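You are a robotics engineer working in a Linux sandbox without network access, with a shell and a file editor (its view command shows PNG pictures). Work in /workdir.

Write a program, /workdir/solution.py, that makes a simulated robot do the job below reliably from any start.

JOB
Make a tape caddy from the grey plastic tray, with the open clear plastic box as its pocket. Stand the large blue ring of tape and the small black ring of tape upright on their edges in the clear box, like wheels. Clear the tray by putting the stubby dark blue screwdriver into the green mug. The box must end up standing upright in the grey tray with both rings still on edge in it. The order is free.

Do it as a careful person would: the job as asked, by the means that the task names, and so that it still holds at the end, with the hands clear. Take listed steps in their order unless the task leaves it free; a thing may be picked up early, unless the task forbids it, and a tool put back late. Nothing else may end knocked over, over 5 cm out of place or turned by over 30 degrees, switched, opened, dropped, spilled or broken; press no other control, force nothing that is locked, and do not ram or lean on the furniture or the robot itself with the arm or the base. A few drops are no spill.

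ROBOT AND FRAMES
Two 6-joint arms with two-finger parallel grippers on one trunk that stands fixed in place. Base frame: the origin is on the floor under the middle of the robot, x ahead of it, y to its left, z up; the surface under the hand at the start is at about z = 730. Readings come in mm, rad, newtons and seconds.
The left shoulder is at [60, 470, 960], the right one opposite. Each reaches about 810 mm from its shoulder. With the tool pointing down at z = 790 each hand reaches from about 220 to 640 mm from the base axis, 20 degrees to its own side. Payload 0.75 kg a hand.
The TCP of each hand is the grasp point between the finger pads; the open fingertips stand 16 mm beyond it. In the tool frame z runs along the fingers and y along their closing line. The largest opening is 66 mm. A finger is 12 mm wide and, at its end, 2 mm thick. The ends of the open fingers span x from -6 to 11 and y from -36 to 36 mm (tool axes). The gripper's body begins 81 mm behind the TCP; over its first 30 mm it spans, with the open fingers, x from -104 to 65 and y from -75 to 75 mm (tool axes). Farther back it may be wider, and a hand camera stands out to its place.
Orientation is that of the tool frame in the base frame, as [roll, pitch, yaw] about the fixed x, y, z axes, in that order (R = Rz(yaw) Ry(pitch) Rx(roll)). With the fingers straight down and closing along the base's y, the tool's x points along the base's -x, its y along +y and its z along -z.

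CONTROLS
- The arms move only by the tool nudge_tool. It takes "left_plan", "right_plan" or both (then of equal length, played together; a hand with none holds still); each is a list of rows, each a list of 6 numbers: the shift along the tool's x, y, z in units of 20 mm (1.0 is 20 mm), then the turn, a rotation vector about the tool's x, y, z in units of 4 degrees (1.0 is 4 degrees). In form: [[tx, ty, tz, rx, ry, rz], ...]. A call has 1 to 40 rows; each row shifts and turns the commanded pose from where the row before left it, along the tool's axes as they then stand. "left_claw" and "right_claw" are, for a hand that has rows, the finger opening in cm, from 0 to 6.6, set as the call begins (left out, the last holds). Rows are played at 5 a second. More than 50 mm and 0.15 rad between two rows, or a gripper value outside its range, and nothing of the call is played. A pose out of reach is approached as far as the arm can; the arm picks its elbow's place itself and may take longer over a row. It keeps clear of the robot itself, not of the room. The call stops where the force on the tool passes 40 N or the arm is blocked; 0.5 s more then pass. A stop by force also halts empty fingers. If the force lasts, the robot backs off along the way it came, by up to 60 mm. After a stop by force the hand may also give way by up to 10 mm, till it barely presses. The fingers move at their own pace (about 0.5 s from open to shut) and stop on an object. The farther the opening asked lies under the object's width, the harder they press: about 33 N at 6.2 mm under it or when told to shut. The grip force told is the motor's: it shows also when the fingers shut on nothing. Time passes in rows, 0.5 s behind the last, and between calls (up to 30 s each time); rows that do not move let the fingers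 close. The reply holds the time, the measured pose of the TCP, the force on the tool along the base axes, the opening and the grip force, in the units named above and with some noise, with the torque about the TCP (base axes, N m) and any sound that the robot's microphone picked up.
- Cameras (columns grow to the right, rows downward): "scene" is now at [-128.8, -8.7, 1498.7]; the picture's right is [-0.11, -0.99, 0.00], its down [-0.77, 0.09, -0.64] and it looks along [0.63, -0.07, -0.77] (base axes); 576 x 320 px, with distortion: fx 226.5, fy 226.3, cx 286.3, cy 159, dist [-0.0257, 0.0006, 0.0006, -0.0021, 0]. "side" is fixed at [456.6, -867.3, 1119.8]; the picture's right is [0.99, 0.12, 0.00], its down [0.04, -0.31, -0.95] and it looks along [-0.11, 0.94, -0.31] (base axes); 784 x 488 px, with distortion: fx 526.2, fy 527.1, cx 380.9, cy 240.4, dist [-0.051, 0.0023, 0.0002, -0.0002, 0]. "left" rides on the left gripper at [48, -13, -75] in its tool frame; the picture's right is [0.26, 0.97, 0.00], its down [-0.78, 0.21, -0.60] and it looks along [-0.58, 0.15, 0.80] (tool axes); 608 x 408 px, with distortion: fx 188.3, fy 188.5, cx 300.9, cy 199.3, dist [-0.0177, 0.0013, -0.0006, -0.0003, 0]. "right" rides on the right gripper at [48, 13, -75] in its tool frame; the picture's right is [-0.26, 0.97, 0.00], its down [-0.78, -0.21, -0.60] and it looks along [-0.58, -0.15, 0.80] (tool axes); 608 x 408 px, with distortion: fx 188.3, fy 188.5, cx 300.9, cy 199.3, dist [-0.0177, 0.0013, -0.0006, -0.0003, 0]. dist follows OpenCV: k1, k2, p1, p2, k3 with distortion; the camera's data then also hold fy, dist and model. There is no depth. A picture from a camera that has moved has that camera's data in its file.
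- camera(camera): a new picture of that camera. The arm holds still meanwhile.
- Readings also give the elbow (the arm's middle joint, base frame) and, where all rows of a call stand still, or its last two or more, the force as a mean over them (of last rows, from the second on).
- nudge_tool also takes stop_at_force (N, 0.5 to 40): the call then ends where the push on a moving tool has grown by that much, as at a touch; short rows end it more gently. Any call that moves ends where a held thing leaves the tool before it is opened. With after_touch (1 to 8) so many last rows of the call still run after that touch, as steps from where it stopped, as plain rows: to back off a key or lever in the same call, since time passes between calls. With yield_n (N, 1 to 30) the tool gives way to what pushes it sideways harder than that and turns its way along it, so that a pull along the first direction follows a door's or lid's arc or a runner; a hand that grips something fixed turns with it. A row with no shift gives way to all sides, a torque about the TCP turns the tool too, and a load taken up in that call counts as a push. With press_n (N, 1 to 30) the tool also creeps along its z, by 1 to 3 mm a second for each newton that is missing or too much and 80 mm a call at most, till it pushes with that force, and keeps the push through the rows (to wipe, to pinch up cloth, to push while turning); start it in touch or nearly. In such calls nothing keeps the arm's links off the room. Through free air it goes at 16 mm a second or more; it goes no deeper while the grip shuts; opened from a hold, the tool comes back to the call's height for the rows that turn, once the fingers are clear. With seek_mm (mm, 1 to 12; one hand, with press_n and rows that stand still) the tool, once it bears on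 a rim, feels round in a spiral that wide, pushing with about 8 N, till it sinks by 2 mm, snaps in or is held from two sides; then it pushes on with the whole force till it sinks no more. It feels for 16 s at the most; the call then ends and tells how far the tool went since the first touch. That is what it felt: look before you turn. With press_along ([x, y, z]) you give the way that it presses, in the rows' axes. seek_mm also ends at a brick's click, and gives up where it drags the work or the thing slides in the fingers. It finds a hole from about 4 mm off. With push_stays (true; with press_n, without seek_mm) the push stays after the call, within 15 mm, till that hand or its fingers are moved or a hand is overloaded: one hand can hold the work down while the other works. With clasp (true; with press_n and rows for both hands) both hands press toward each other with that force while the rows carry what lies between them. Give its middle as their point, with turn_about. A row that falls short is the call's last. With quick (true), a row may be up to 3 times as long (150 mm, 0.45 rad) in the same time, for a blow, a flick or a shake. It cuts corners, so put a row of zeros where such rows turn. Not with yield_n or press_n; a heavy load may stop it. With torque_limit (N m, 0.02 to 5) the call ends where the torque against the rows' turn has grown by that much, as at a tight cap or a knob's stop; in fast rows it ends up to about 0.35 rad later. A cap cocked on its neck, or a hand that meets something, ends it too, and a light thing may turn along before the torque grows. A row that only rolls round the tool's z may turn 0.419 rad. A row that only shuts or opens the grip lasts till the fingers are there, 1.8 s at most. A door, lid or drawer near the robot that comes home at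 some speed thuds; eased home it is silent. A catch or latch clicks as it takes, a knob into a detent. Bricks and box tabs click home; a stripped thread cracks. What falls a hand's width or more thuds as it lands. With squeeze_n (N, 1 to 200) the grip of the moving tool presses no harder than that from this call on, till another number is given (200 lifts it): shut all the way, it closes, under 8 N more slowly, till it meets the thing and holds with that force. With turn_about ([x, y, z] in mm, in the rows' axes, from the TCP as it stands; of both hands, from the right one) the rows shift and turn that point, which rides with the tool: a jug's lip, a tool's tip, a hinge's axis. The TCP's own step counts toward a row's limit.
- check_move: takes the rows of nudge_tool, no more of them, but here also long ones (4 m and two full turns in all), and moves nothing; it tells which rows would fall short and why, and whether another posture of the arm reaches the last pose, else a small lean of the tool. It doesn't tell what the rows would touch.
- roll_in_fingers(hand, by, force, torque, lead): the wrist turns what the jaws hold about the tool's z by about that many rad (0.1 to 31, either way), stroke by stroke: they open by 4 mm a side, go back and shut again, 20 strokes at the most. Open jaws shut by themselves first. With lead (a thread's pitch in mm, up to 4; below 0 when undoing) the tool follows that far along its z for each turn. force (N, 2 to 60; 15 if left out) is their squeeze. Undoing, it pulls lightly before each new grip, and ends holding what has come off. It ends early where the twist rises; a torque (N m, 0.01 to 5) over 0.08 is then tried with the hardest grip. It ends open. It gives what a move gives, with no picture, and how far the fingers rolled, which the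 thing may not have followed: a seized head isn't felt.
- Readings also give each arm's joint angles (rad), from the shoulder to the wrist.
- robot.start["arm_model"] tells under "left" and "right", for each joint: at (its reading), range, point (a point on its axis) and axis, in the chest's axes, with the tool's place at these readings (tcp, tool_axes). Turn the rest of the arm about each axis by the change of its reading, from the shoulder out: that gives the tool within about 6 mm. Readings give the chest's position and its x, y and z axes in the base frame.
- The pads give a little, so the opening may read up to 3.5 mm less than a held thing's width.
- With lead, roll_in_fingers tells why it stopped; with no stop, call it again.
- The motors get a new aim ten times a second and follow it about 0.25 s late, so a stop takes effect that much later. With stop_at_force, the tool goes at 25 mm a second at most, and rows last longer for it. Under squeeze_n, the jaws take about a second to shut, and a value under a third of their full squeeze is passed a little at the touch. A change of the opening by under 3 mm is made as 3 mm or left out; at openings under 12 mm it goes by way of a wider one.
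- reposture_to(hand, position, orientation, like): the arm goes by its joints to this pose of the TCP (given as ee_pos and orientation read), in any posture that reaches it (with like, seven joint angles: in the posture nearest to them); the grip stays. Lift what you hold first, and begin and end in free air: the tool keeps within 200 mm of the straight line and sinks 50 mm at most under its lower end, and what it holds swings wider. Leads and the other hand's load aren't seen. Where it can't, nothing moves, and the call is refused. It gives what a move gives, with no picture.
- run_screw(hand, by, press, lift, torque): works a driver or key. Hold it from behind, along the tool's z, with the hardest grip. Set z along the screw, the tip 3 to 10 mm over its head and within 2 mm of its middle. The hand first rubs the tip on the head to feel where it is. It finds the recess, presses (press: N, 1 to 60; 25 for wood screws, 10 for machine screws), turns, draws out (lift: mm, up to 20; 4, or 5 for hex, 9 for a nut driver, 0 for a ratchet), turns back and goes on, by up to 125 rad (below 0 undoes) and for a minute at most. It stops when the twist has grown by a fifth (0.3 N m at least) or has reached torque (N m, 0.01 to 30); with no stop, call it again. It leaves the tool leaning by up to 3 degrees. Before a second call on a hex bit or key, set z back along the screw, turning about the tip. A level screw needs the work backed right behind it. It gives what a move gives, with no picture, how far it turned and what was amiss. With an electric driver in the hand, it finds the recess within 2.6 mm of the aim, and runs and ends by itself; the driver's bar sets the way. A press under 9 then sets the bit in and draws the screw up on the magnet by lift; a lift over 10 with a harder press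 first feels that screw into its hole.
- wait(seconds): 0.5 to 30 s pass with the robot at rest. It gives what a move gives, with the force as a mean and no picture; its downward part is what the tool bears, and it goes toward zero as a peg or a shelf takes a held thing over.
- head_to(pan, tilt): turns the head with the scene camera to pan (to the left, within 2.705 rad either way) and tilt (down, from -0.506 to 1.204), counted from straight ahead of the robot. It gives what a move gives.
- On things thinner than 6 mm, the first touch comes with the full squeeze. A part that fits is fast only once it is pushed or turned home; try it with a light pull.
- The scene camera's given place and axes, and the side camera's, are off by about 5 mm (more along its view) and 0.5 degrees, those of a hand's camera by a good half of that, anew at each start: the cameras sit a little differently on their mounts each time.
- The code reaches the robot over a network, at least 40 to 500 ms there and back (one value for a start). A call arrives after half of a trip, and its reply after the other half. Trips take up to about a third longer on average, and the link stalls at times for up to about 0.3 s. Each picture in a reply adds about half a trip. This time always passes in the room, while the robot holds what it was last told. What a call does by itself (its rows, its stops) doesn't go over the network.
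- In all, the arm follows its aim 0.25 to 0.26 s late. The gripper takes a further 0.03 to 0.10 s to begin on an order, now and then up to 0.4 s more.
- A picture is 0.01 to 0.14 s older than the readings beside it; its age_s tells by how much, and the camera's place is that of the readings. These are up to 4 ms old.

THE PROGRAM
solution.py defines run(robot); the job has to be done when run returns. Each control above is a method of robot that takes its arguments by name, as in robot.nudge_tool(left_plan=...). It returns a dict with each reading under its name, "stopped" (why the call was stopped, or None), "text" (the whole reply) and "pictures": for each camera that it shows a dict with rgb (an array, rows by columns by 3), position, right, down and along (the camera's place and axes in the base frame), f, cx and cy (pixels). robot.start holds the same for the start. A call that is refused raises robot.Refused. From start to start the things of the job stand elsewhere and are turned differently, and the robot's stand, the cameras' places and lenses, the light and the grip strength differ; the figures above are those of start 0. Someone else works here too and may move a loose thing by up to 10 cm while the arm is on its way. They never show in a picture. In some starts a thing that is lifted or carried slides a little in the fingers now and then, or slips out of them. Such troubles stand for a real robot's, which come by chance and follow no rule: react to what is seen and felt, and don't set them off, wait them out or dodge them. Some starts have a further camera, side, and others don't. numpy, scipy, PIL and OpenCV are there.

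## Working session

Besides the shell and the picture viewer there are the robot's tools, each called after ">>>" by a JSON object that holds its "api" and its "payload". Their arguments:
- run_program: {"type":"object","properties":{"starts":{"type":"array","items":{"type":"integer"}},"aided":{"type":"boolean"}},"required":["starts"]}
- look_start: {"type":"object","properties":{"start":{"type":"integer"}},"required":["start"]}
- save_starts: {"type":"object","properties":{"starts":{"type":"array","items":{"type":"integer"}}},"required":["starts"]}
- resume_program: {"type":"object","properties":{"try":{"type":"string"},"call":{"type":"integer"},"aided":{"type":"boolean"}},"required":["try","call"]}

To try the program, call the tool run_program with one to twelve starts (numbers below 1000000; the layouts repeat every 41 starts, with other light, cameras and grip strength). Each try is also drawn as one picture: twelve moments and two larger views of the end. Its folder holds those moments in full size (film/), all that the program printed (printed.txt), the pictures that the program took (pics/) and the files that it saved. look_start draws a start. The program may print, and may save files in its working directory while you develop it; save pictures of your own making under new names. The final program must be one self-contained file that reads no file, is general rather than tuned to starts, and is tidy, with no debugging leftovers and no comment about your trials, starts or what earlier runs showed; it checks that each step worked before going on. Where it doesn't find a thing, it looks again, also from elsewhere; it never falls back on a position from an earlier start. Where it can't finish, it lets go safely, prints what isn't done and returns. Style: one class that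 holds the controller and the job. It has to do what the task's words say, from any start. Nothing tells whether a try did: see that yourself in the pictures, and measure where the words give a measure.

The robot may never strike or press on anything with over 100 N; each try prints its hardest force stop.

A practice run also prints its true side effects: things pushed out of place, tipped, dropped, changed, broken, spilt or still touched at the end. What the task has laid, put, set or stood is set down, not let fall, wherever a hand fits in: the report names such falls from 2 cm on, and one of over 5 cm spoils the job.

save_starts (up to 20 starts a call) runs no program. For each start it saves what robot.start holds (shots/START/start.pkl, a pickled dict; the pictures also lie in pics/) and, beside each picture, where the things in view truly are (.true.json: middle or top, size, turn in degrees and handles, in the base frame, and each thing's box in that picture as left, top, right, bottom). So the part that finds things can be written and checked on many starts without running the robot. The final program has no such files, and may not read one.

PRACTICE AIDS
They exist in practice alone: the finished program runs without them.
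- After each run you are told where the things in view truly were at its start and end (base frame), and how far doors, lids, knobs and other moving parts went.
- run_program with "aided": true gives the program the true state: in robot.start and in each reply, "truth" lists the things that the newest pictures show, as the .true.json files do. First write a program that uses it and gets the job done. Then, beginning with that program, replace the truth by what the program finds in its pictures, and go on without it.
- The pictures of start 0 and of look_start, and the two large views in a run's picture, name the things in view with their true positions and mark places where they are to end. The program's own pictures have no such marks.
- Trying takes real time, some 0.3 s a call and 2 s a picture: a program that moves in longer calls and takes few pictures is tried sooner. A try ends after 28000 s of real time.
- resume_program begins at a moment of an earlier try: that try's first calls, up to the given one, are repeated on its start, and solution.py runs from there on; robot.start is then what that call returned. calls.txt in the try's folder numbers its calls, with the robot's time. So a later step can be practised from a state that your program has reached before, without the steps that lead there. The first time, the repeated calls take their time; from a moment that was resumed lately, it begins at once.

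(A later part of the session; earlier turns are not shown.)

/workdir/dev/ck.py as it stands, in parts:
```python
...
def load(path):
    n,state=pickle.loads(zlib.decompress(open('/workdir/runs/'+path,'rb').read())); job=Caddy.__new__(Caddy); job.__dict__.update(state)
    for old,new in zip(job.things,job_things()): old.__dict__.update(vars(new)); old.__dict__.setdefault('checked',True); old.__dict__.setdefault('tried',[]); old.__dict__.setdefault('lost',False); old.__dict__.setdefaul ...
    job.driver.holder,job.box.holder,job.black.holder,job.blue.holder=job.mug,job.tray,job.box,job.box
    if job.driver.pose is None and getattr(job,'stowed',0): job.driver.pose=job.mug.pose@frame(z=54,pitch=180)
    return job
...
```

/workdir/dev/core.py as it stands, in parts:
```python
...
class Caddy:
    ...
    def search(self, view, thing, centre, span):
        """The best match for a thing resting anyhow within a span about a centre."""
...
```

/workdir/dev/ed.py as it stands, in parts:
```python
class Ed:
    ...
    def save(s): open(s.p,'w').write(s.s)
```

```bash
cd /workdir/dev; cat build.py; cat debug.py | head -120; cat lg.sh
```

```text
# usage: build.py [steps] [checkpoint]
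import sys,os,py_compile
a=sys.argv[1:]
s=open('/workdir/dev/core.py').read();s=s[:s.index('def run(robot):')]
open('/workdir/solution.py','w').write(s+'DROP=%s\n'%os.environ.get('DROP','None')+'STEPS=[%s]; RESUME=%r\n'%(a[0] if a else 99, os.path.join('/workdir/runs',a[1]) if len(a)>1 else None)+open('/workdir/dev/debug.py').read())
py_compile.compile('/workdir/solution.py',doraise=True); print('built',a)


import pickle, time, traceback, os, zlib
np.set_printoptions(linewidth=200, suppress=True, precision=1)
NAMES={'tray':'ball tray','blue ring':'masking tape','black ring':'insulating tape','mug':'mug','screwdriver':'stubby screwdriver','box':'spares box'}
class Tap:
    def __init__(s, robot): s.robot=robot; s.start=robot.start; s.Refused=robot.Refused; s.log=[('start',{},robot.start)]; s.truth={}; s.keep(robot.start)
    def keep(s,r):
        for t in r.get('truth') or []:
            for k,n in NAMES.items():
                if t['name']==n and ('top' in t)==(k=='tray'): s.truth[k]=t
    def __getattr__(s, name):
        def call(**k):
            r=getattr(s.robot,name)(**k); s.keep(r); s.last=r
            s.log.append((name,k,{**r,'pictures':{c:{**p,'rgb':cv2.imencode('.png',p['rgb'])[1]} for c,p in r['pictures'].items()}})); return r
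        return call
class Debug(Caddy):
    def __init__(s, robot):
        s.out=open('log.txt','w'); s.items=[]; s.txt=''; s.t0=time.process_time(); super().__init__(robot)
    def say(s,*a): print('%3d'%(len(s.robot.log)-1),*a,file=s.out,flush=True)
    def desc(s,T): return '%s az%.0f tilt%.0f xz%.1f'%(T[:3,3],np.degrees(np.arctan2(T[1,2],T[0,2])),np.degrees(np.arccos(np.clip(-T[2,2],-1,1))),T[2,0])
    def note(s,v,th,m,tr):
        old=th.mark; super().note(v,th,m,tr); s.txt+=' %s%s %.2f/%.1f'%(th.name[:3],('*' if th.mark is not old else '')+('' if tr else '~')+'^'*m.propped,m.quality,m.seen); s.items.append((th.edges,inv(v.pose)@m.pose,(255,0,255)))
    def search(s,v,th,c,span):
        m=super().search(v,th,c,span); s.txt+=' [%s?%d %.2f/%.1f]'%(th.name[:3],span[0],m.quality,m.seen); return m
    def fit_resting(s,v,th,p,pr):
        m=super().fit_resting(v,th,p,pr)
        if p is th.pose and m.seen>.3 and m.quality<=th.sure-.11: s.txt+=' (%s %.2f/%.1f)'%(th.name[:3],m.quality,m.seen); s.items.append((th.edges,inv(v.pose)@m.pose,(255,128,0)))
        return m
    def fit(s,*a):
        m=super().fit(*a); s.fits.append(m); return m
    def take(s,hand=None):
        s.fits=[]; s.view=super().take(hand); return s.view
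    def check_grip(s,v):
        old=v.hand.grip
        try: super().check_grip(v)
        finally:
            m=max(s.fits,key=lambda m:m.score); d=untwist(inv(old@frame(*PAD))@v.hand.grip@frame(*PAD))
            s.txt+=' HELD %.2f/%.1f n%d rot%s sh%s w%.1f'%(m.quality,m.seen,len(s.fits),-d[:3]/DEGREE,-d[3:],v.width)
            if m.quality: s.items.append((v.hand.held.edges,inv(v.pose)@m.pose,(0,255,0)))
    def look(s,hand=None,*w):
        s.txt=''; s.items=[]; s.view=None
        try: return super().look(hand,*w)
        finally:
            v=s.view; s.say('look',hand.name[0] if hand else 's',[t.name[:3] for t in w],s.txt)
            for th in list(w)[:1]+([hand.held] if hand and hand.held else []):
                t=s.robot.truth.get(th.name)
                if th.pose is not None and t: s.say('     est',th.pose[:3,3],'z-axis',np.degrees(np.arctan2(th.pose[1,2],th.pose[0,2])).round(1),np.degrees(np.arccos(np.clip(th.pose[2,2],-1,1))).round(1),'x-yaw',np.degrees(np.arctan2(th.pose[1,0],th.pose[0,0])).round(1),'| true',t.get('centre',t.get('top')),t.get('yaw'),t.get('tilt'),t.get('foot_top_z'))
            if v is not None:
                p=list(s.robot.last['pictures'].values())[0]; im=cv2.undistort(p['rgb'],v.lens,np.array(p['dist']))
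                for e,pose,col in s.items:
                    l=s.trace(v,e,(v.pose@pose)[None])
                    for u in l.place[l.shown]: cv2.circle(im,tuple(np.round(u*16).astype(int)),12,col,-1,cv2.LINE_AA,4)
                n=len(s.robot.log)-1; cv2.putText(im,str(n),(5,400),0,.7,(255,255,0),2); cv2.imwrite('o%03d.jpg'%n,im[...,::-1])
    def glide(s,hand,*g,**k):
        n=len(s.robot.log); r=super().glide(hand,*g,**k); T=s.tool(hand); d=untwist(inv(g[-1])@T)
        s.say('  glide',hand.name[0],s.desc(g[-1]),'err',T[:3,3]-g[-1][:3,3],d[:3]/DEGREE,'n%d'%(len(s.robot.log)-n),'F',np.array(s.reading[hand.name+'_force']),'w',s.width(hand)); return r
    def travel(s,hand,g,**k):
        n=len(s.robot.log); super().travel(hand,g,**k); T=s.tool(hand)
        s.say('  travel',hand.name[0],s.desc(g),'err',T[:3,3]-g[:3,3],'q',np.degrees(s.joints(hand)).round().astype(int),'rows',sum(len(c[1].get(hand.name+'_plan',[])) for c in s.robot.log[n:]),'w',s.width(hand))
    def set_fingers(s,hand,o,*a,**k):
        super().set_fingers(hand,o,*a,**k); s.say('  fingers',o,s.width(hand),s.tool(hand)[:3,3])
    def collar_in_mug(s,v):
        r=super().collar_in_mug(v); s.txt+=' COLLAR'*int(r); return r
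    def choose(s,th):
        p=super().choose(th); th=p.thing; s.say('PLAN',th.name,p.hand.name,p.make_goal.__name__[:5],'hold',[h is p.hold for h in th.holds].index(True),'cost %.2f'%p.cost,s.desc(p.tool),'cpu %.0f'%(time.process_time()-s.t0)); return p
    def hover(s,hand,make_goal):
        goal,tool=super().hover(hand,make_goal); th=hand.held
        if DROP and goal.holder:
            if not hasattr(s,'rng'):
                s.rng=np.random.default_rng(int(abs(sum(s.robot.start['left_ee_pos']))*10)+DROP[0]); s.drops=list(s.rng.choice(DROP[1],DROP[2],replace=False))
            if th.name in s.drops:
                s.drops.remove(th.name); a=s.rng.uniform(0,1)**.5*(70 if th is not s.box else 45); b=s.rng.uniform(.6,1.7)*np.pi
                s.travel(hand,frame(a*np.cos(b),a*np.sin(b),goal.lift)@tool); s.set_fingers(hand,66); s.say('DROPPED',th.name)
                print('test drop:'); raise s.loss(hand)
        return goal,tool
    def place(s,*a):
        try: return super().place(*a)
        except Failed as f: s.say('PLACE FAILED',f); raise
    def step(s,th):
        if th.checked and th.holder.checked and s.in_place(th): return False
        n=len(s.robot.log)-1
        open('ck%03d.pkl'%n,'wb').write(zlib.compress(pickle.dumps((n,{k:v for k,v in s.__dict__.items() if k not in ('robot','out','view','fits','items')})),1))
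        if STEPS[0]<=0: return False
        STEPS[0]-=1; s.say('STEP',th.name)
        try: return super().step(th)
        except Failed as f: s.say('FAILED',f); raise
    def survey(s):
        super().survey(); cv2.imwrite('map.png',cv2.applyColorMap(np.clip((s.heights()-TABLE)*2,0,255).astype(np.uint8)[::-1,::-1].repeat(3,0).repeat(3,1),cv2.COLORMAP_TURBO))
def run(robot):
    tap=Tap(robot)
    if RESUME:
        n,state=pickle.loads(zlib.decompress(open(RESUME,'rb').read())); job=Debug.__new__(Debug); job.__dict__.update(state)
        tap.log+=[('old',{},{})]*n; job.robot=tap; job.out=open('log.txt','w'); job.t0=time.process_time(); job.fits=[]; job.items=[]
        for old,new in zip(job.things,job_things()): old.__dict__.update(vars(new)); old.__dict__.setdefault('checked',True); old.__dict__.setdefault('tried',[]); old.__dict__.setdefault('lost',False); old.__dict__.setdefault('bumps',0); old.__dict__.setdefault('propped',False); old.__dict__.setdefault('fell',False)
        job.driver.holder,job.box.holder,job.black.holder,job.blue.holder=job.mug,job.tray,job.box,job.box
        if job.driver.pose is None and getattr(job,'stowed',0): job.driver.pose=job.mug.pose@frame(z=54,pitch=180)
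    else: job=Debug(tap)
    try: job.work() if RESUME else job.run()
    except Exception: job.say(traceback.format_exc()); print(traceback.format_exc()[-400:])
    for h in job.hands: e=job.errors[h.slots]; job.say(h.name,np.degrees(e[:6]),e[6:9],e[12:],'bias',(h.bias/DEGREE).round(2).tolist())
    job.say('cpu %.0f'%(time.process_time()-job.t0),'clock',job.reading.get('clock'))
    pickle.dump(tap.log,open('log.pkl','wb'))
#!/bin/sh
# usage: lg.sh run lo hi [pattern]
awk -v lo=$2 -v hi=$3 '$1+0>=lo && $1+0<=hi' /workdir/runs/$1/log.txt | grep -E "${4:-look|est|PLAN|FAIL|STEP}" | sed -e 's/  */ /g' -e 's/z-axis/z/' -e 's/x-yaw/x/' | cut -c1-170
```

```bash
cd /workdir/runs; cat > /workdir/dev/sl.py <<'E'
import glob,re,sys,collections
C=collections.Counter(); rows=[]
for d in sorted(glob.glob('/workdir/runs/0[34]*')):
    try: t=open(d+'/log.txt').read()
    except: continue
    if int(d.split('/')[-1][:3])<int(sys.argv[1]): continue
    parts=re.split(r'\n(?= *\d+ STEP)',t)
    for p in parts:
        m=re.search(r'(\d+) PLAN (screwdriver) (\w+) (\w+) hold (\d) cost (\S+) \[(.*?)\] az(\S+) tilt(\S+) xz(\S+)',p)
        if not m or 'DROPPED' in p: continue
        f=re.search(r'fingers 0 (\S+)',p)
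        if not f: continue
        s=re.search(r'(\d+) (?:PLACE )?FAILED the screwdriver slipped',p)
        held=re.findall(r'HELD \S+ n\d+ rot(\[.*?\]) sh(\[.*?\])',p)
        key=(m[3],m[4],m[5],m[9],m[10][0]=='-')
        C[key+(bool(s),)]+=1
        if s: print(d.split('/')[-1],m[1],key,'w',f[1],'slip after',int(s[1])-int(re.search(r'(\d+) +fingers 0',p)[1]),held[:1])
keys=sorted({k[:-1] for k in C})
for k in keys: print(k,'ok',C[k+(False,)],'slip',C[k+(True,)])
E
python3 /workdir/dev/sl.py 30
```

```text
034_start111 48 ('left', 'final', '1', '25', False) w 5.0 slip after 1 []
035_start136 50 ('left', 'final', '1', '27', False) w 5.0 slip after 1 []
036_start147 28 ('right', 'table', '0', '36', True) w 34.0 slip after 1 []
040_start64 50 ('left', 'final', '1', '25', False) w 5.0 slip after 3 [('[-0.5  5.2  0.9]', '[-1.5 -0.4  3.9]')]
041_start42 28 ('right', 'table', '0', '42', True) w 34.6 slip after 3 [('[-0.  0. -0.]', '[-0. -0. -0.]')]
042_start156 50 ('left', 'final', '1', '30', False) w 5.0 slip after 1 []
042_start156 65 ('left', 'final', '1', '25', True) w 5.2 slip after 3 [('[  0.4 -38.1   4.2]', '[-3.5 -0.3  2. ]')]
042_start156 200 ('left', 'final', '1', '30', False) w 5.0 slip after 1 []
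('left', 'final', '1', '25', False) ok 26 slip 2
('left', 'final', '1', '25', True) ok 2 slip 1
('left', 'final', '1', '27', False) ok 4 slip 1
('left', 'final', '1', '30', False) ok 33 slip 2
('left', 'final', '1', '31', False) ok 4 slip 0
('left', 'final', '1', '35', False) ok 10 slip 0
('left', 'final', '1', '36', False) ok 1 slip 0
('left', 'table', '0', '0', True) ok 1 slip 0
('left', 'table', '0', '10', True) ok 1 slip 0
('left', 'table', '0', '15', False) ok 1 slip 0
('right', 'table', '0', '0', True) ok 1 slip 0
('right', 'table', '0', '10', True) ok 1 slip 0
('right', 'table', '0', '15', True) ok 1 slip 0
('right', 'table', '0', '28', False) ok 8 slip 0
('right', 'table', '0', '28', True) ok 13 slip 0
('right', 'table', '0', '30', False) ok 9 slip 0
('right', 'table', '0', '30', True) ok 5 slip 0
('right', 'table', '0', '36', True) ok 11 slip 1
('right', 'table', '0', '37', True) ok 1 slip 0
('right', 'table', '0', '42', True) ok 6 slip 1
('right', 'table', '0', '43', True) ok 2 slip 0
('right', 'table', '1', '25', False) ok 11 slip 0
('right', 'table', '1', '27', False) ok 1 slip 0
('right', 'table', '1', '30', False) ok 11 slip 0
('right', 'table', '1', '31', False) ok 3 slip 0
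('right', 'table', '1', '35', False) ok 4 slip 0
```

```bash
cd /workdir/runs; python3 - <<'E'
from PIL import Image, ImageDraw
import glob
sel={'043_start202':['046','052','063','066'],'044_start213':['046','058','063','079'],'044_start217':['045','058','064','070'],'044_start218':['048','062','067','073'],'044_start221':['078','084','091','097']}
M=Image.new('RGB',(360*4,260*5))
for r,(d,ns) in enumerate(sel.items()):
    for c,n in enumerate(ns):
        f=glob.glob(f'{d}/pics/{n}_*.png')[0]
        im=Image.open(f).convert('RGB').crop((120,60,480,320)); ImageDraw.Draw(im).text((4,4),f'{d[-3:]} {n}',fill='red')
        M.paste(im,(360*c,260*r))
M.save('/workdir/dev/m.png')
E
```

```text
(no output)
```

View /workdir/dev/m.png

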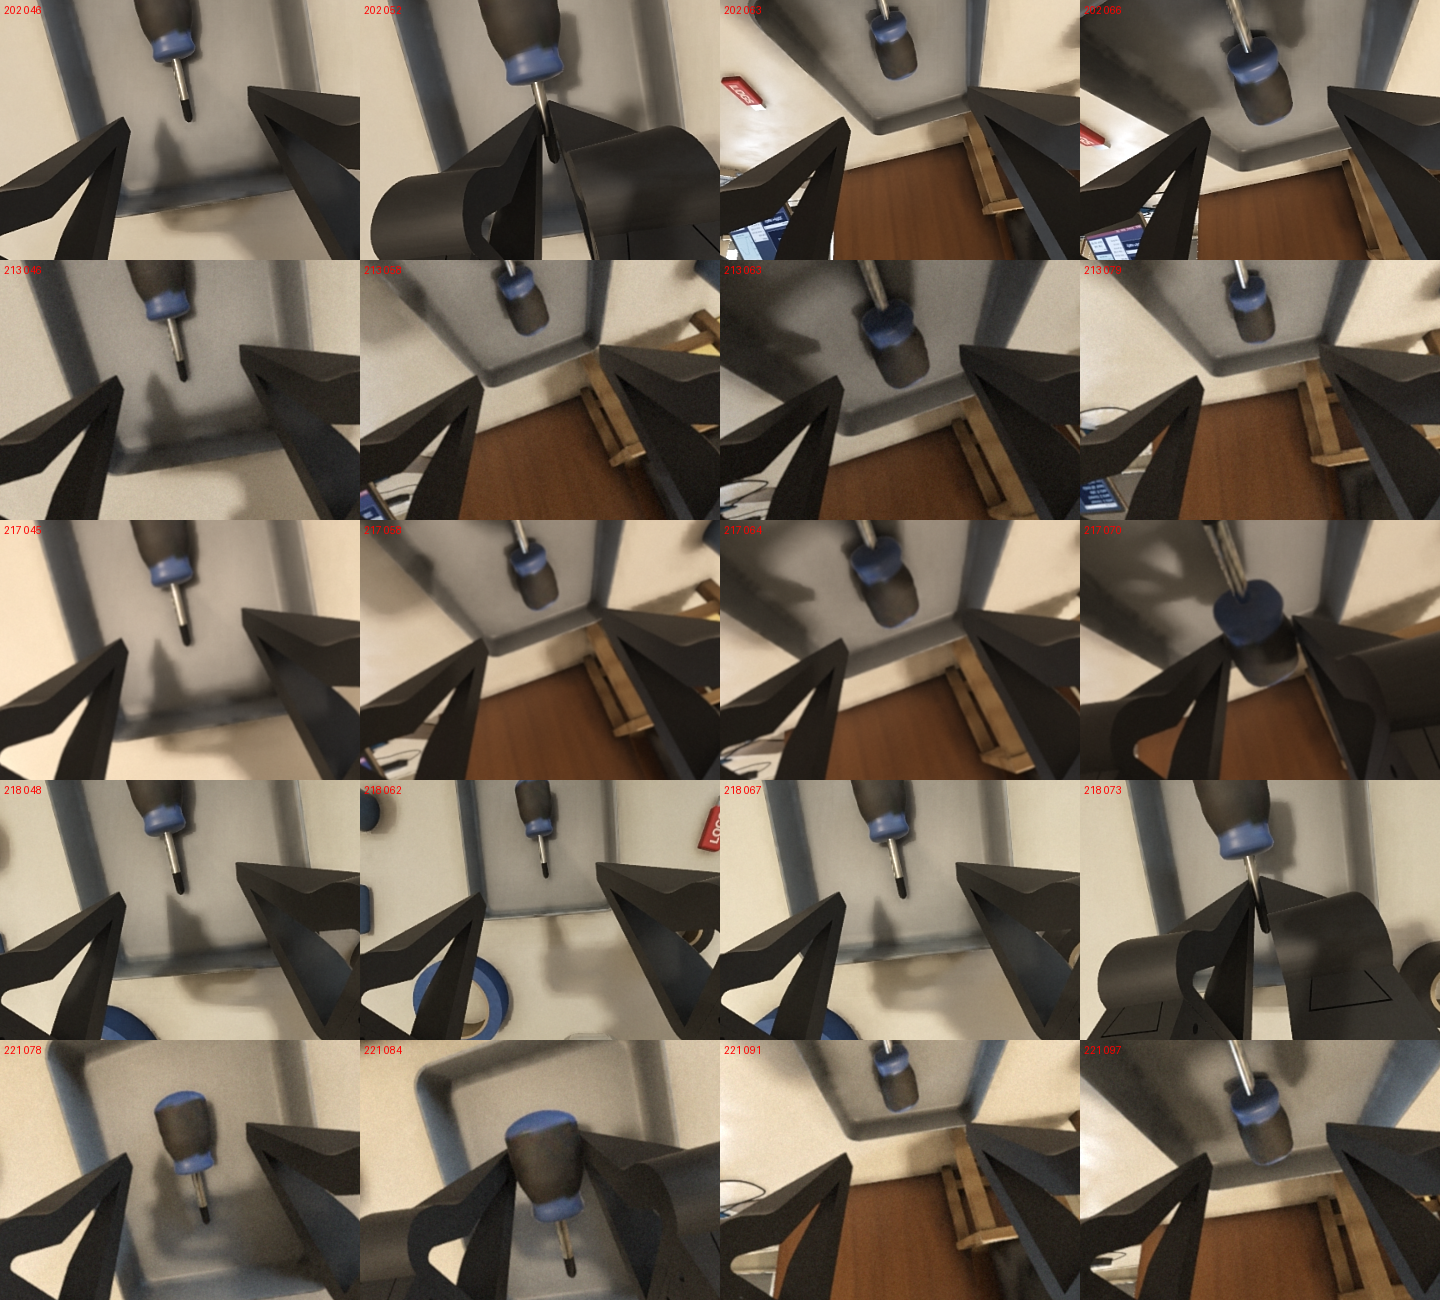

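>>> {"api": "run_program", "payload": {"starts": [224,225,226,227,228,229,230,231,232,233,234,235], "aided": false}}

```text
start 224: the program ran to its end; ended at 484 s after 188 calls; force stops 0; side effects: none; picture: runs/045_start224/film.png
truly, at the start (base frame, mm): masking tape middle [286.0, -78.0, 742.0], turned 87.0 degrees; spares box top [323.0, -343.0, 734.0], turned -180.0 degrees; insulating tape middle [451.0, -368.0, 739.0], turned 2.0 degrees; stubby screwdriver middle [610.0, -200.0, 750.0], turned 180.0 degrees; mug middle [543.0, 229.0, 777.0], turned 53.0 degrees; spares box middle [323.0, -343.0, 760.0], turned -180.0 degrees; ball tray top [610.0, -200.0, 734.0], turned -90.0 degrees; sponge middle [545.0, 80.0, 746.0]; lid middle [350.0, -500.0, 748.0], turned 180.0 degrees; ball tube cap middle [660.0, 20.0, 868.0], turned 180.0 degrees; ball tube middle [660.0, 20.0, 797.0], turned 180.0 degrees
truly, at the end (base frame, mm): masking tape middle [615.0, -214.0, 792.0], turned 179.0 degrees; spares box top [608.0, -200.0, 738.0], turned -2.0 degrees; insulating tape middle [610.0, -188.0, 769.0], turned -1.0 degrees; stubby screwdriver middle [536.0, 221.0, 784.0], turned 61.0 degrees; mug middle [543.0, 229.0, 777.0], turned 53.0 degrees; spares box middle [608.0, -200.0, 764.0], turned -2.0 degrees; ball tray top [613.0, -206.0, 734.0], turned -92.0 degrees; lid middle [350.0, -500.0, 748.0], turned 180.0 degrees
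the screwdriver is not where it was

start 225: the program ran to its end; ended at 450 s after 199 calls; force stops 0; side effects: none; picture: runs/045_start225/film.png
truly, at the start (base frame, mm): masking tape middle [395.0, -88.0, 742.0], turned 132.0 degrees; spares box top [289.0, -327.0, 734.0], turned 114.0 degrees; insulating tape middle [452.0, -389.0, 739.0], turned -132.0 degrees; stubby screwdriver middle [610.0, -200.0, 750.0], turned 180.0 degrees; mug middle [498.0, 232.0, 777.0], turned -86.0 degrees; spares box middle [289.0, -327.0, 760.0], turned 114.0 degrees; ball tray top [610.0, -200.0, 734.0], turned -90.0 degrees; sponge middle [545.0, 80.0, 746.0]; ball tube cap middle [660.0, 20.0, 868.0], turned 180.0 degrees; ball tube middle [660.0, 20.0, 797.0], turned 180.0 degrees; ball tray middle [610.0, -200.0, 746.0], turned -90.0 degrees
truly, at the end (base frame, mm): masking tape middle [606.0, -216.0, 794.0], turned -1.0 degrees; spares box top [606.0, -200.0, 738.0], turned -1.0 degrees; insulating tape middle [572.0, -185.0, 769.0], turned 0.0 degrees; stubby screwdriver middle [499.0, 258.0, 784.0], turned 103.0 degrees; mug middle [498.0, 231.0, 777.0], turned -87.0 degrees; spares box middle [606.0, -200.0, 764.0], turned -1.0 degrees; ball tray top [610.0, -199.0, 734.0], turned -90.0 degrees; lid middle [350.0, -500.0, 748.0], turned 180.0 degrees
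truly, parts that move: space bar slides from 0 (shut) to 1 (open) mm: -0 at the start, -0 to -0 on the way, -0 at the end
the screwdriver is not where it was
the screwdriver slipped out of the fingers

start 226: the program ran to its end; ended at 458 s after 181 calls; force stops 0; side effects: none; picture: runs/045_start226/film.png
truly, at the start (base frame, mm): masking tape middle [360.0, 42.0, 742.0], turned 95.0 degrees; spares box top [362.0, -222.0, 734.0], turned 163.0 degrees; insulating tape middle [480.0, -340.0, 739.0], turned -93.0 degrees; stubby screwdriver middle [660.0, -150.0, 750.0], turned 180.0 degrees; mug middle [596.0, 285.0, 777.0], turned -35.0 degrees; spares box middle [362.0, -222.0, 760.0], turned 163.0 degrees; ball tray top [660.0, -150.0, 734.0], turned -90.0 degrees; sponge middle [595.0, 130.0, 746.0]; ball tube cap middle [710.0, 70.0, 868.0], turned 180.0 degrees; lid middle [400.0, -450.0, 748.0], turned 180.0 degrees; ball tube middle [710.0, 70.0, 797.0], turned 180.0 degrees
truly, at the end (base frame, mm): masking tape middle [658.0, -163.0, 794.0], turned -2.0 degrees; spares box top [654.0, -147.0, 738.0], turned -4.0 degrees; insulating tape middle [652.0, -135.0, 769.0], turned -1.0 degrees; stubby screwdriver middle [589.0, 305.0, 784.0], turned 52.0 degrees; mug middle [596.0, 285.0, 777.0], turned -35.0 degrees; spares box middle [654.0, -147.0, 764.0], turned -4.0 degrees; ball tray top [660.0, -151.0, 734.0], turned -90.0 degrees; lid middle [400.0, -450.0, 748.0], turned 180.0 degrees
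truly, parts that move: top pedestal drawer slides from 0 (shut) to 455 (open) mm: 0 at the start, 0 to 0 on the way, 0 at the end

start 227: the program ran to its end; ended at 460 s after 187 calls; force stops 0; side effects: none; picture: runs/045_start227/film.png
truly, at the start (base frame, mm): masking tape middle [443.0, 54.0, 742.0], turned 13.0 degrees; spares box top [402.0, -189.0, 734.0], turned -10.0 degrees; insulating tape middle [547.0, -356.0, 739.0], turned -23.0 degrees; stubby screwdriver middle [660.0, -150.0, 750.0], turned 180.0 degrees; mug middle [485.0, 277.0, 777.0], turned 178.0 degrees; spares box middle [402.0, -189.0, 760.0], turned -10.0 degrees; ball tray top [660.0, -150.0, 734.0], turned -90.0 degrees
truly, at the end (base frame, mm): masking tape middle [661.0, -158.0, 794.0], turned 177.0 degrees; spares box top [649.0, -144.0, 738.0], turned 173.0 degrees; insulating tape middle [655.0, -131.0, 769.0], turned -3.0 degrees; stubby screwdriver middle [507.0, 286.0, 784.0], turned 78.0 degrees; mug middle [485.0, 277.0, 777.0], turned 178.0 degrees; spares box middle [649.0, -144.0, 764.0], turned 173.0 degrees; ball tray top [664.0, -150.0, 734.0], turned -90.0 degrees; lid middle [400.0, -450.0, 748.0], turned 180.0 degrees
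truly, parts that move: top pedestal drawer slides from 0 (shut) to 455 (open) mm: 0 at the start, 0 to 0 on the way, 0 at the end; middle pedestal drawer slides from 0 (shut) to 455 (open) mm: 0 at the start, 0 to 0 on the way, 0 at the end

start 228: the program ran to its end; ended at 391 s after 170 calls; force stops 0; side effects: none; picture: runs/045_start228/film.png
truly, at the start (base frame, mm): masking tape middle [378.0, -58.0, 742.0], turned -88.0 degrees; spares box top [377.0, -229.0, 734.0], turned 33.0 degrees; insulating tape middle [410.0, -362.0, 739.0], turned 82.0 degrees; stubby screwdriver middle [610.0, -200.0, 750.0], turned 180.0 degrees; mug middle [543.0, 206.0, 777.0], turned -154.0 degrees; spares box middle [377.0, -229.0, 760.0], turned 33.0 degrees; ball tray top [610.0, -200.0, 734.0], turned -90.0 degrees; sponge middle [545.0, 80.0, 746.0]; ball tube cap middle [660.0, 20.0, 868.0], turned 180.0 degrees; lid middle [350.0, -500.0, 748.0], turned 180.0 degrees
truly, at the end (base frame, mm): masking tape middle [607.0, -212.0, 792.0], turned -2.0 degrees; spares box top [606.0, -197.0, 738.0], turned 173.0 degrees; insulating tape middle [622.0, -184.0, 769.0], turned -4.0 degrees; stubby screwdriver middle [561.0, 207.0, 783.0], turned -85.0 degrees; mug middle [543.0, 206.0, 777.0], turned -154.0 degrees; spares box middle [606.0, -197.0, 764.0], turned 173.0 degrees; ball tray top [609.0, -201.0, 734.0], turned -90.0 degrees; lid middle [350.0, -500.0, 748.0], turned 180.0 degrees

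start 229: the program ran to its end; ended at 434 s after 169 calls; force stops 0; side effects: none; picture: runs/045_start229/film.png
truly, at the start (base frame, mm): masking tape middle [275.0, 37.0, 742.0], turned -4.0 degrees; spares box top [317.0, -192.0, 734.0], turned 137.0 degrees; insulating tape middle [461.0, -285.0, 739.0], turned -64.0 degrees; stubby screwdriver middle [610.0, -150.0, 750.0], turned 180.0 degrees; mug middle [595.0, 277.0, 777.0], turned -26.0 degrees; spares box middle [317.0, -192.0, 760.0], turned 137.0 degrees; ball tray top [610.0, -150.0, 734.0], turned -90.0 degrees; sponge middle [545.0, 130.0, 746.0]; ball tube cap middle [660.0, 70.0, 868.0], turned 180.0 degrees; ball tube middle [660.0, 70.0, 797.0], turned 180.0 degrees; lid middle [350.0, -450.0, 748.0], turned 180.0 degrees; ball tray middle [610.0, -150.0, 746.0], turned -90.0 degrees
truly, at the end (base frame, mm): masking tape middle [603.0, -161.0, 794.0], turned 178.0 degrees; spares box top [606.0, -149.0, 738.0], turned -2.0 degrees; insulating tape middle [609.0, -135.0, 769.0], turned -2.0 degrees; stubby screwdriver middle [585.0, 288.0, 783.0], turned 36.0 degrees; mug middle [595.0, 277.0, 777.0], turned -26.0 degrees; spares box middle [606.0, -149.0, 764.0], turned -2.0 degrees; ball tray top [611.0, -152.0, 734.0], turned -90.0 degrees; lid middle [350.0, -450.0, 748.0], turned 180.0 degrees
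truly, parts that move: top pedestal drawer slides from 0 (shut) to 455 (open) mm: 0 at the start, 0 to 0 on the way, 0 at the end; middle pedestal drawer slides from 0 (shut) to 455 (open) mm: 0 at the start, 0 to 0 on the way, 0 at the end

start 230: the program ran to its end; ended at 497 s after 176 calls; force stops 0; side effects: none; picture: runs/045_start230/film.png
truly, at the start (base frame, mm): masking tape middle [312.0, -24.0, 742.0], turned 71.0 degrees; spares box top [358.0, -214.0, 734.0], turned -132.0 degrees; insulating tape middle [582.0, -412.0, 739.0], turned 95.0 degrees; stubby screwdriver middle [610.0, -150.0, 750.0], turned 180.0 degrees; mug middle [447.0, 326.0, 777.0], turned -75.0 degrees; spares box middle [358.0, -214.0, 760.0], turned -132.0 degrees; ball tray top [610.0, -150.0, 734.0], turned -90.0 degrees; lid middle [350.0, -450.0, 748.0], turned 180.0 degrees; sponge middle [545.0, 130.0, 746.0]; ball tube cap middle [660.0, 70.0, 868.0], turned 180.0 degrees; usb stick middle [586.0, -325.0, 734.0], turned -110.0 degrees; ball tube middle [660.0, 70.0, 797.0], turned 180.0 degrees; gamepad plug middle [673.0, -561.0, 742.0], turned 13.0 degrees; ball tray middle [610.0, -150.0, 746.0], turned -90.0 degrees
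truly, at the end (base frame, mm): masking tape middle [609.0, -162.0, 792.0], turned -173.0 degrees; spares box top [608.0, -150.0, 738.0], turned 0.0 degrees; insulating tape middle [616.0, -134.0, 769.0], turned 179.0 degrees; stubby screwdriver middle [445.0, 353.0, 784.0], turned 89.0 degrees; mug middle [447.0, 326.0, 777.0], turned -75.0 degrees; spares box middle [608.0, -150.0, 764.0], turned 0.0 degrees; ball tray top [610.0, -151.0, 734.0], turned -90.0 degrees; lid middle [350.0, -450.0, 748.0], turned 180.0 degrees
truly, parts that move: top pedestal drawer slides from 0 (shut) to 455 (open) mm: 0 at the start, 0 to 0 on the way, 0 at the end; space bar slides from 0 (shut) to 1 (open) mm: -0 at the start, -0 to -0 on the way, -0 at the end; middle pedestal drawer slides from 0 (shut) to 455 (open) mm: 0 at the start, 0 to 0 on the way, 0 at the end

start 231: the program ran to its end; ended at 3071 s after 699 calls; force stops 0; side effects: ball tray was pushed out of place; spares box was dropped, not set down; spares box was let fall 5 cm into its place; picture: runs/045_start231/film.png
truly, at the start (base frame, mm): masking tape middle [365.0, 49.0, 742.0], turned 19.0 degrees; spares box top [353.0, -333.0, 734.0], turned 179.0 degrees; insulating tape middle [495.0, -355.0, 739.0], turned 17.0 degrees; stubby screwdriver middle [610.0, -200.0, 750.0], turned 180.0 degrees; mug middle [553.0, 276.0, 777.0], turned 97.0 degrees; spares box middle [353.0, -333.0, 760.0], turned 179.0 degrees; ball tray top [610.0, -200.0, 734.0], turned -90.0 degrees; sponge middle [545.0, 80.0, 746.0]; lid middle [350.0, -500.0, 748.0], turned 180.0 degrees; ball tube cap middle [660.0, 20.0, 868.0], turned 180.0 degrees
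truly, at the end (base frame, mm): masking tape middle [356.0, -23.0, 784.0], turned -164.0 degrees; spares box top [690.0, -108.0, 738.0], turned -50.0 degrees; insulating tape middle [660.0, -109.0, 769.0], turned 130.0 degrees; stubby screwdriver middle [559.0, 264.0, 784.0], turned 50.0 degrees; mug middle [553.0, 276.0, 777.0], turned 97.0 degrees; spares box middle [690.0, -108.0, 764.0], turned -50.0 degrees; ball tray top [661.0, -112.0, 734.0], turned -102.0 degrees; lid middle [350.0, -500.0, 748.0], turned 180.0 degrees
truly, parts that move: glue gun trigger slides from 0 (shut) to 7 (open) mm: -0 at the start, -0 to -0 on the way, -0 at the end; space bar slides from 0 (shut) to 1 (open) mm: -0 at the start, -0 to -0 on the way, -0 at the end; laptop lid turns from 0 (shut) to 135 (open) degrees: 122.3 at the start, 122.3 to 122.3 on the way, 122.3 at the end
there is no way to set the box down
there is no way to set the box down
there is no way to set the box down
there is no way to set the box down
there is no way to set the box down
the black ring has moved
there is no way to set the blue ring down
there is no way to set the blue ring down
the grip missed the black ring
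the grip missed the black ring
the grip missed the black ring
something is in the way of the black ring
the black ring has moved
the grip missed the black ring
the black ring is not where it was
the grip missed the black ring
the black ring has moved
the box is not where it was
the grip missed the black ring
there is no way to move the black ring
the box is not where it was
the box is not where it was
the box is not where it was
not done: the box is not seen to stand in the tray
not done: the black ring is not seen to stand in the box
not done: the blue ring is not seen to stand in the box

start 232: the program ran to its end; ended at 467 s after 198 calls; force stops 0; side effects: none; picture: runs/045_start232/film.png
truly, at the start (base frame, mm): masking tape middle [468.0, 37.0, 742.0], turned 169.0 degrees; spares box top [459.0, -180.0, 734.0], turned -75.0 degrees; insulating tape middle [454.0, -420.0, 739.0], turned -110.0 degrees; stubby screwdriver middle [660.0, -250.0, 750.0], turned -180.0 degrees; mug middle [533.0, 232.0, 777.0], turned -63.0 degrees; spares box middle [459.0, -180.0, 760.0], turned -75.0 degrees; ball tray top [660.0, -250.0, 734.0], turned -90.0 degrees; lid middle [400.0, -550.0, 748.0], turned -180.0 degrees; usb stick middle [636.0, -425.0, 734.0], turned -110.0 degrees; ball tray middle [660.0, -250.0, 746.0], turned -90.0 degrees; sponge middle [595.0, 30.0, 746.0]
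truly, at the end (base frame, mm): masking tape middle [658.0, -258.0, 792.0], turned -8.0 degrees; spares box top [657.0, -247.0, 738.0], turned -8.0 degrees; insulating tape middle [659.0, -233.0, 769.0], turned -7.0 degrees; stubby screwdriver middle [528.0, 256.0, 784.0], turned 67.0 degrees; mug middle [533.0, 232.0, 777.0], turned -63.0 degrees; spares box middle [657.0, -247.0, 764.0], turned -8.0 degrees; ball tray top [661.0, -252.0, 734.0], turned -90.0 degrees; lid middle [400.0, -550.0, 748.0], turned -180.0 degrees
truly, parts that move: top pedestal drawer slides from 0 (shut) to 455 (open) mm: 0 at the start, 0 to 0 on the way, 0 at the end; space bar slides from 0 (shut) to 1 (open) mm: -0 at the start, -0 to -0 on the way, -0 at the end; middle pedestal drawer slides from 0 (shut) to 455 (open) mm: 0 at the start, 0 to 0 on the way, 0 at the end

start 233: the program ran to its end; ended at 424 s after 178 calls; force stops 0; side effects: none; picture: runs/045_start233/film.png
truly, at the start (base frame, mm): masking tape middle [357.0, 26.0, 742.0], turned 180.0 degrees; spares box top [404.0, -279.0, 734.0], turned -84.0 degrees; insulating tape middle [541.0, -412.0, 739.0], turned -116.0 degrees; stubby screwdriver middle [660.0, -200.0, 750.0], turned -180.0 degrees; mug middle [537.0, 272.0, 777.0], turned 127.0 degrees; spares box middle [404.0, -279.0, 760.0], turned -84.0 degrees; ball tray top [660.0, -200.0, 734.0], turned -90.0 degrees; sponge middle [595.0, 80.0, 746.0]; ball tube cap middle [710.0, 20.0, 868.0], turned -180.0 degrees; lid middle [400.0, -500.0, 748.0], turned -180.0 degrees; ball tube middle [710.0, 20.0, 797.0], turned -180.0 degrees
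truly, at the end (base frame, mm): masking tape middle [665.0, -209.0, 794.0], turned 2.0 degrees; spares box top [655.0, -198.0, 738.0], turned -179.0 degrees; insulating tape middle [655.0, -181.0, 769.0], turned 7.0 degrees; stubby screwdriver middle [552.0, 263.0, 783.0], turned 32.0 degrees; mug middle [537.0, 272.0, 777.0], turned 127.0 degrees; spares box middle [655.0, -198.0, 764.0], turned -179.0 degrees; ball tray top [660.0, -201.0, 734.0], turned -90.0 degrees; lid middle [400.0, -500.0, 748.0], turned -180.0 degrees
truly, parts that move: top pedestal drawer slides from 0 (shut) to 455 (open) mm: 0 at the start, 0 to 0 on the way, 0 at the end; middle pedestal drawer slides from 0 (shut) to 455 (open) mm: 0 at the start, 0 to 0 on the way, 0 at the end

start 234: the program ran to its end; ended at 442 s after 182 calls; force stops 0; side effects: none; picture: runs/045_start234/film.png
truly, at the start (base frame, mm): masking tape middle [349.0, -76.0, 742.0], turned 6.0 degrees; spares box top [357.0, -299.0, 734.0], turned 140.0 degrees; insulating tape middle [525.0, -497.0, 739.0], turned -117.0 degrees; stubby screwdriver middle [610.0, -250.0, 750.0], turned 180.0 degrees; mug middle [504.0, 195.0, 777.0], turned -171.0 degrees; spares box middle [357.0, -299.0, 760.0], turned 140.0 degrees; ball tray top [610.0, -250.0, 734.0], turned -90.0 degrees; lid middle [350.0, -550.0, 748.0], turned 180.0 degrees; sponge middle [545.0, 30.0, 746.0]; usb stick middle [586.0, -425.0, 734.0], turned -110.0 degrees; ball tube cap middle [660.0, -30.0, 868.0], turned 180.0 degrees
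truly, at the end (base frame, mm): masking tape middle [618.0, -260.0, 792.0], turned 179.0 degrees; spares box top [609.0, -246.0, 738.0], turned 178.0 degrees; insulating tape middle [618.0, -232.0, 769.0], turned 178.0 degrees; stubby screwdriver middle [527.0, 202.0, 784.0], turned 39.0 degrees; mug middle [504.0, 194.0, 777.0], turned -169.0 degrees; spares box middle [609.0, -246.0, 764.0], turned 178.0 degrees; ball tray top [610.0, -251.0, 734.0], turned -90.0 degrees; lid middle [350.0, -550.0, 748.0], turned 180.0 degrees
truly, parts that move: space bar slides from 0 (shut) to 1 (open) mm: -0 at the start, -0 to -0 on the way, -0 at the end
the box is not where it was

start 235: the program ran to its end; ended at 510 s after 197 calls; force stops 0; side effects: none; picture: runs/045_start235/film.png
truly, at the start (base frame, mm): masking tape middle [437.0, 145.0, 742.0], turned 18.0 degrees; spares box top [356.0, -170.0, 734.0], turned 149.0 degrees; insulating tape middle [516.0, -272.0, 739.0], turned 83.0 degrees; stubby screwdriver middle [660.0, -150.0, 750.0], turned 180.0 degrees; mug middle [599.0, 325.0, 777.0], turned -5.0 degrees; spares box middle [356.0, -170.0, 760.0], turned 149.0 degrees; ball tray top [660.0, -150.0, 734.0], turned -90.0 degrees; sponge middle [595.0, 130.0, 746.0]; lid middle [400.0, -450.0, 748.0], turned 180.0 degrees; ball tube cap middle [710.0, 70.0, 868.0], turned 180.0 degrees; ball tray middle [660.0, -150.0, 746.0], turned -90.0 degrees; usb stick middle [636.0, -325.0, 734.0], turned -110.0 degrees; ball tube middle [710.0, 70.0, 797.0], turned 180.0 degrees
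truly, at the end (base frame, mm): masking tape middle [648.0, -156.0, 792.0], turned 178.0 degrees; spares box top [649.0, -141.0, 738.0], turned -3.0 degrees; insulating tape middle [649.0, -130.0, 769.0], turned -179.0 degrees; stubby screwdriver middle [584.0, 333.0, 784.0], turned 58.0 degrees; mug middle [599.0, 325.0, 777.0], turned -5.0 degrees; spares box middle [649.0, -141.0, 764.0], turned -3.0 degrees; ball tray top [660.0, -150.0, 734.0], turned -90.0 degrees; lid middle [400.0, -450.0, 748.0], turned 180.0 degrees
truly, parts that move: top pedestal drawer slides from 0 (shut) to 455 (open) mm: 0 at the start, 0 to 0 on the way, 0 at the end
```

View /workdir/runs/045_start231/film.png

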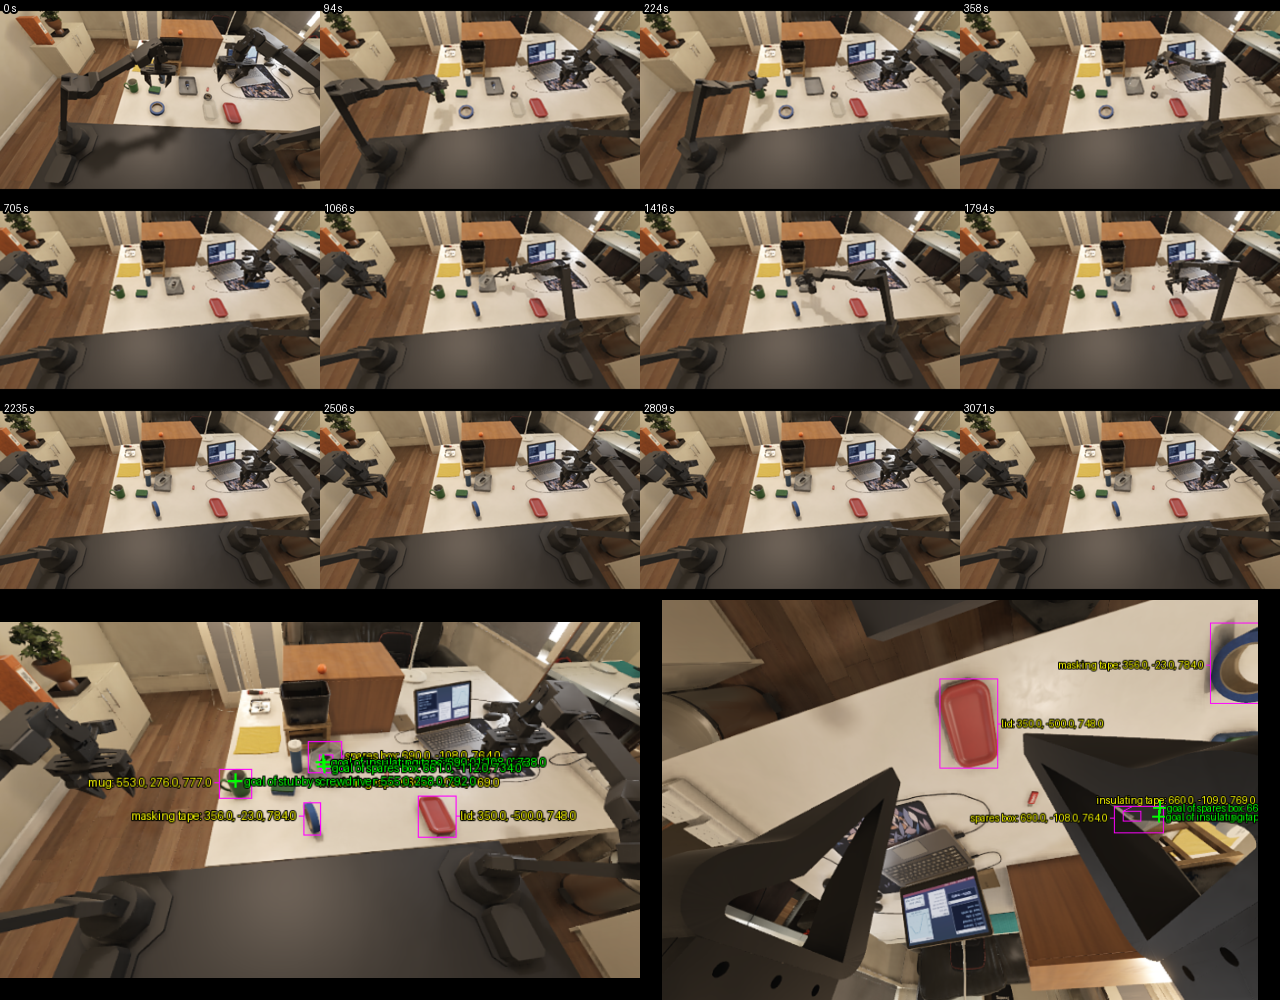

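```bash
cd /workdir/runs; python3 - <<'E'
import glob,json
d='045_start231'
fs=sorted(glob.glob(d+'/pics/*.png'))
out=[]
for f in fs:
    j=json.load(open(f[:-4]+'.json'))
    n=f.split('/')[-1][:-4]
    out.append('%s(%d,%d,%d)'%(n[:5],*j['position']))
print(len(fs),' '.join(out[24:62]))
E
grep camera 045_start231/calls.txt | sed -n 21,58p | awk '{printf "%s:%s ",$1,$2}'
```

```text
244 094_l(515,163,1010) 097_l(516,199,951) 107_l(499,188,936) 109_l(542,310,970) 112_l(508,193,996) 115_r(366,-245,946) 118_r(348,-255,892) 123_r(335,-261,892) 127_r(613,-251,913) 129_r(593,-249,924) 131_r(540,-237,920) 133_r(539,-237,956) 136_r(540,-240,991) 138_r(541,-240,1025) 140_r(540,-240,1060) 176_r(519,-245,1014) 180_r(577,-265,975) 182_r(532,-392,901) 186_r(427,-234,916) 188_r(429,-237,873) 193_r(438,-287,876) 197_r(428,-209,799) 204_r(420,-184,861) 208_r(391,-315,954) 210_r(392,-315,900) 215_r(394,-314,894) 218_r(617,-210,963) 229_r(606,-205,994) 231_r(340,-90,862) 233_r(332,-60,820) 241_r(321,-39,817) 244_r(647,-230,951) 246_r(641,-330,1001) 248_r(654,-314,966) 253_r(549,-298,1013) 256_s(-129,-7,1497) 258_r(567,-302,1021) 260_r(585,-293,1030)
74:206.6 76:212.6 85:228.1 87:235.5 89:239.8 92:251.4 94:253.8 99:260.8 102:274.0 104:276.4 106:280.4 108:283.1 110:285.4 112:288.6 114:292.4 147:341.1 150:357.8 152:366.5 155:383.2 157:385.1 162:393.2 165:406.3 172:418.7 175:428.4 177:430.4 182:437.3 185:447.0 195:461.7 197:467.4 199:469.4 206:478.1 209:492.6 211:496.2 213:498.0 217:518.3 220:530.1 222:537.9 224:549.5 
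```

```bash
cd /workdir/runs; python3 - <<'E'
from PIL import Image, ImageDraw
import glob
d='045_start231'; ns=['118','123','127','129','131','133','140','176','180']
M=Image.new('RGB',(500*3,340*3))
for i,n in enumerate(ns):
    f=glob.glob(f'{d}/pics/{n}_*.png')[0]
    im=Image.open(f).convert('RGB').crop((54,0,554,340)); ImageDraw.Draw(im).text((4,4),f'{n}',fill='red')
    M.paste(im,(500*(i%3),340*(i//3)))
M.save('/workdir/dev/m.png')
E
```

```text
(no output)
```

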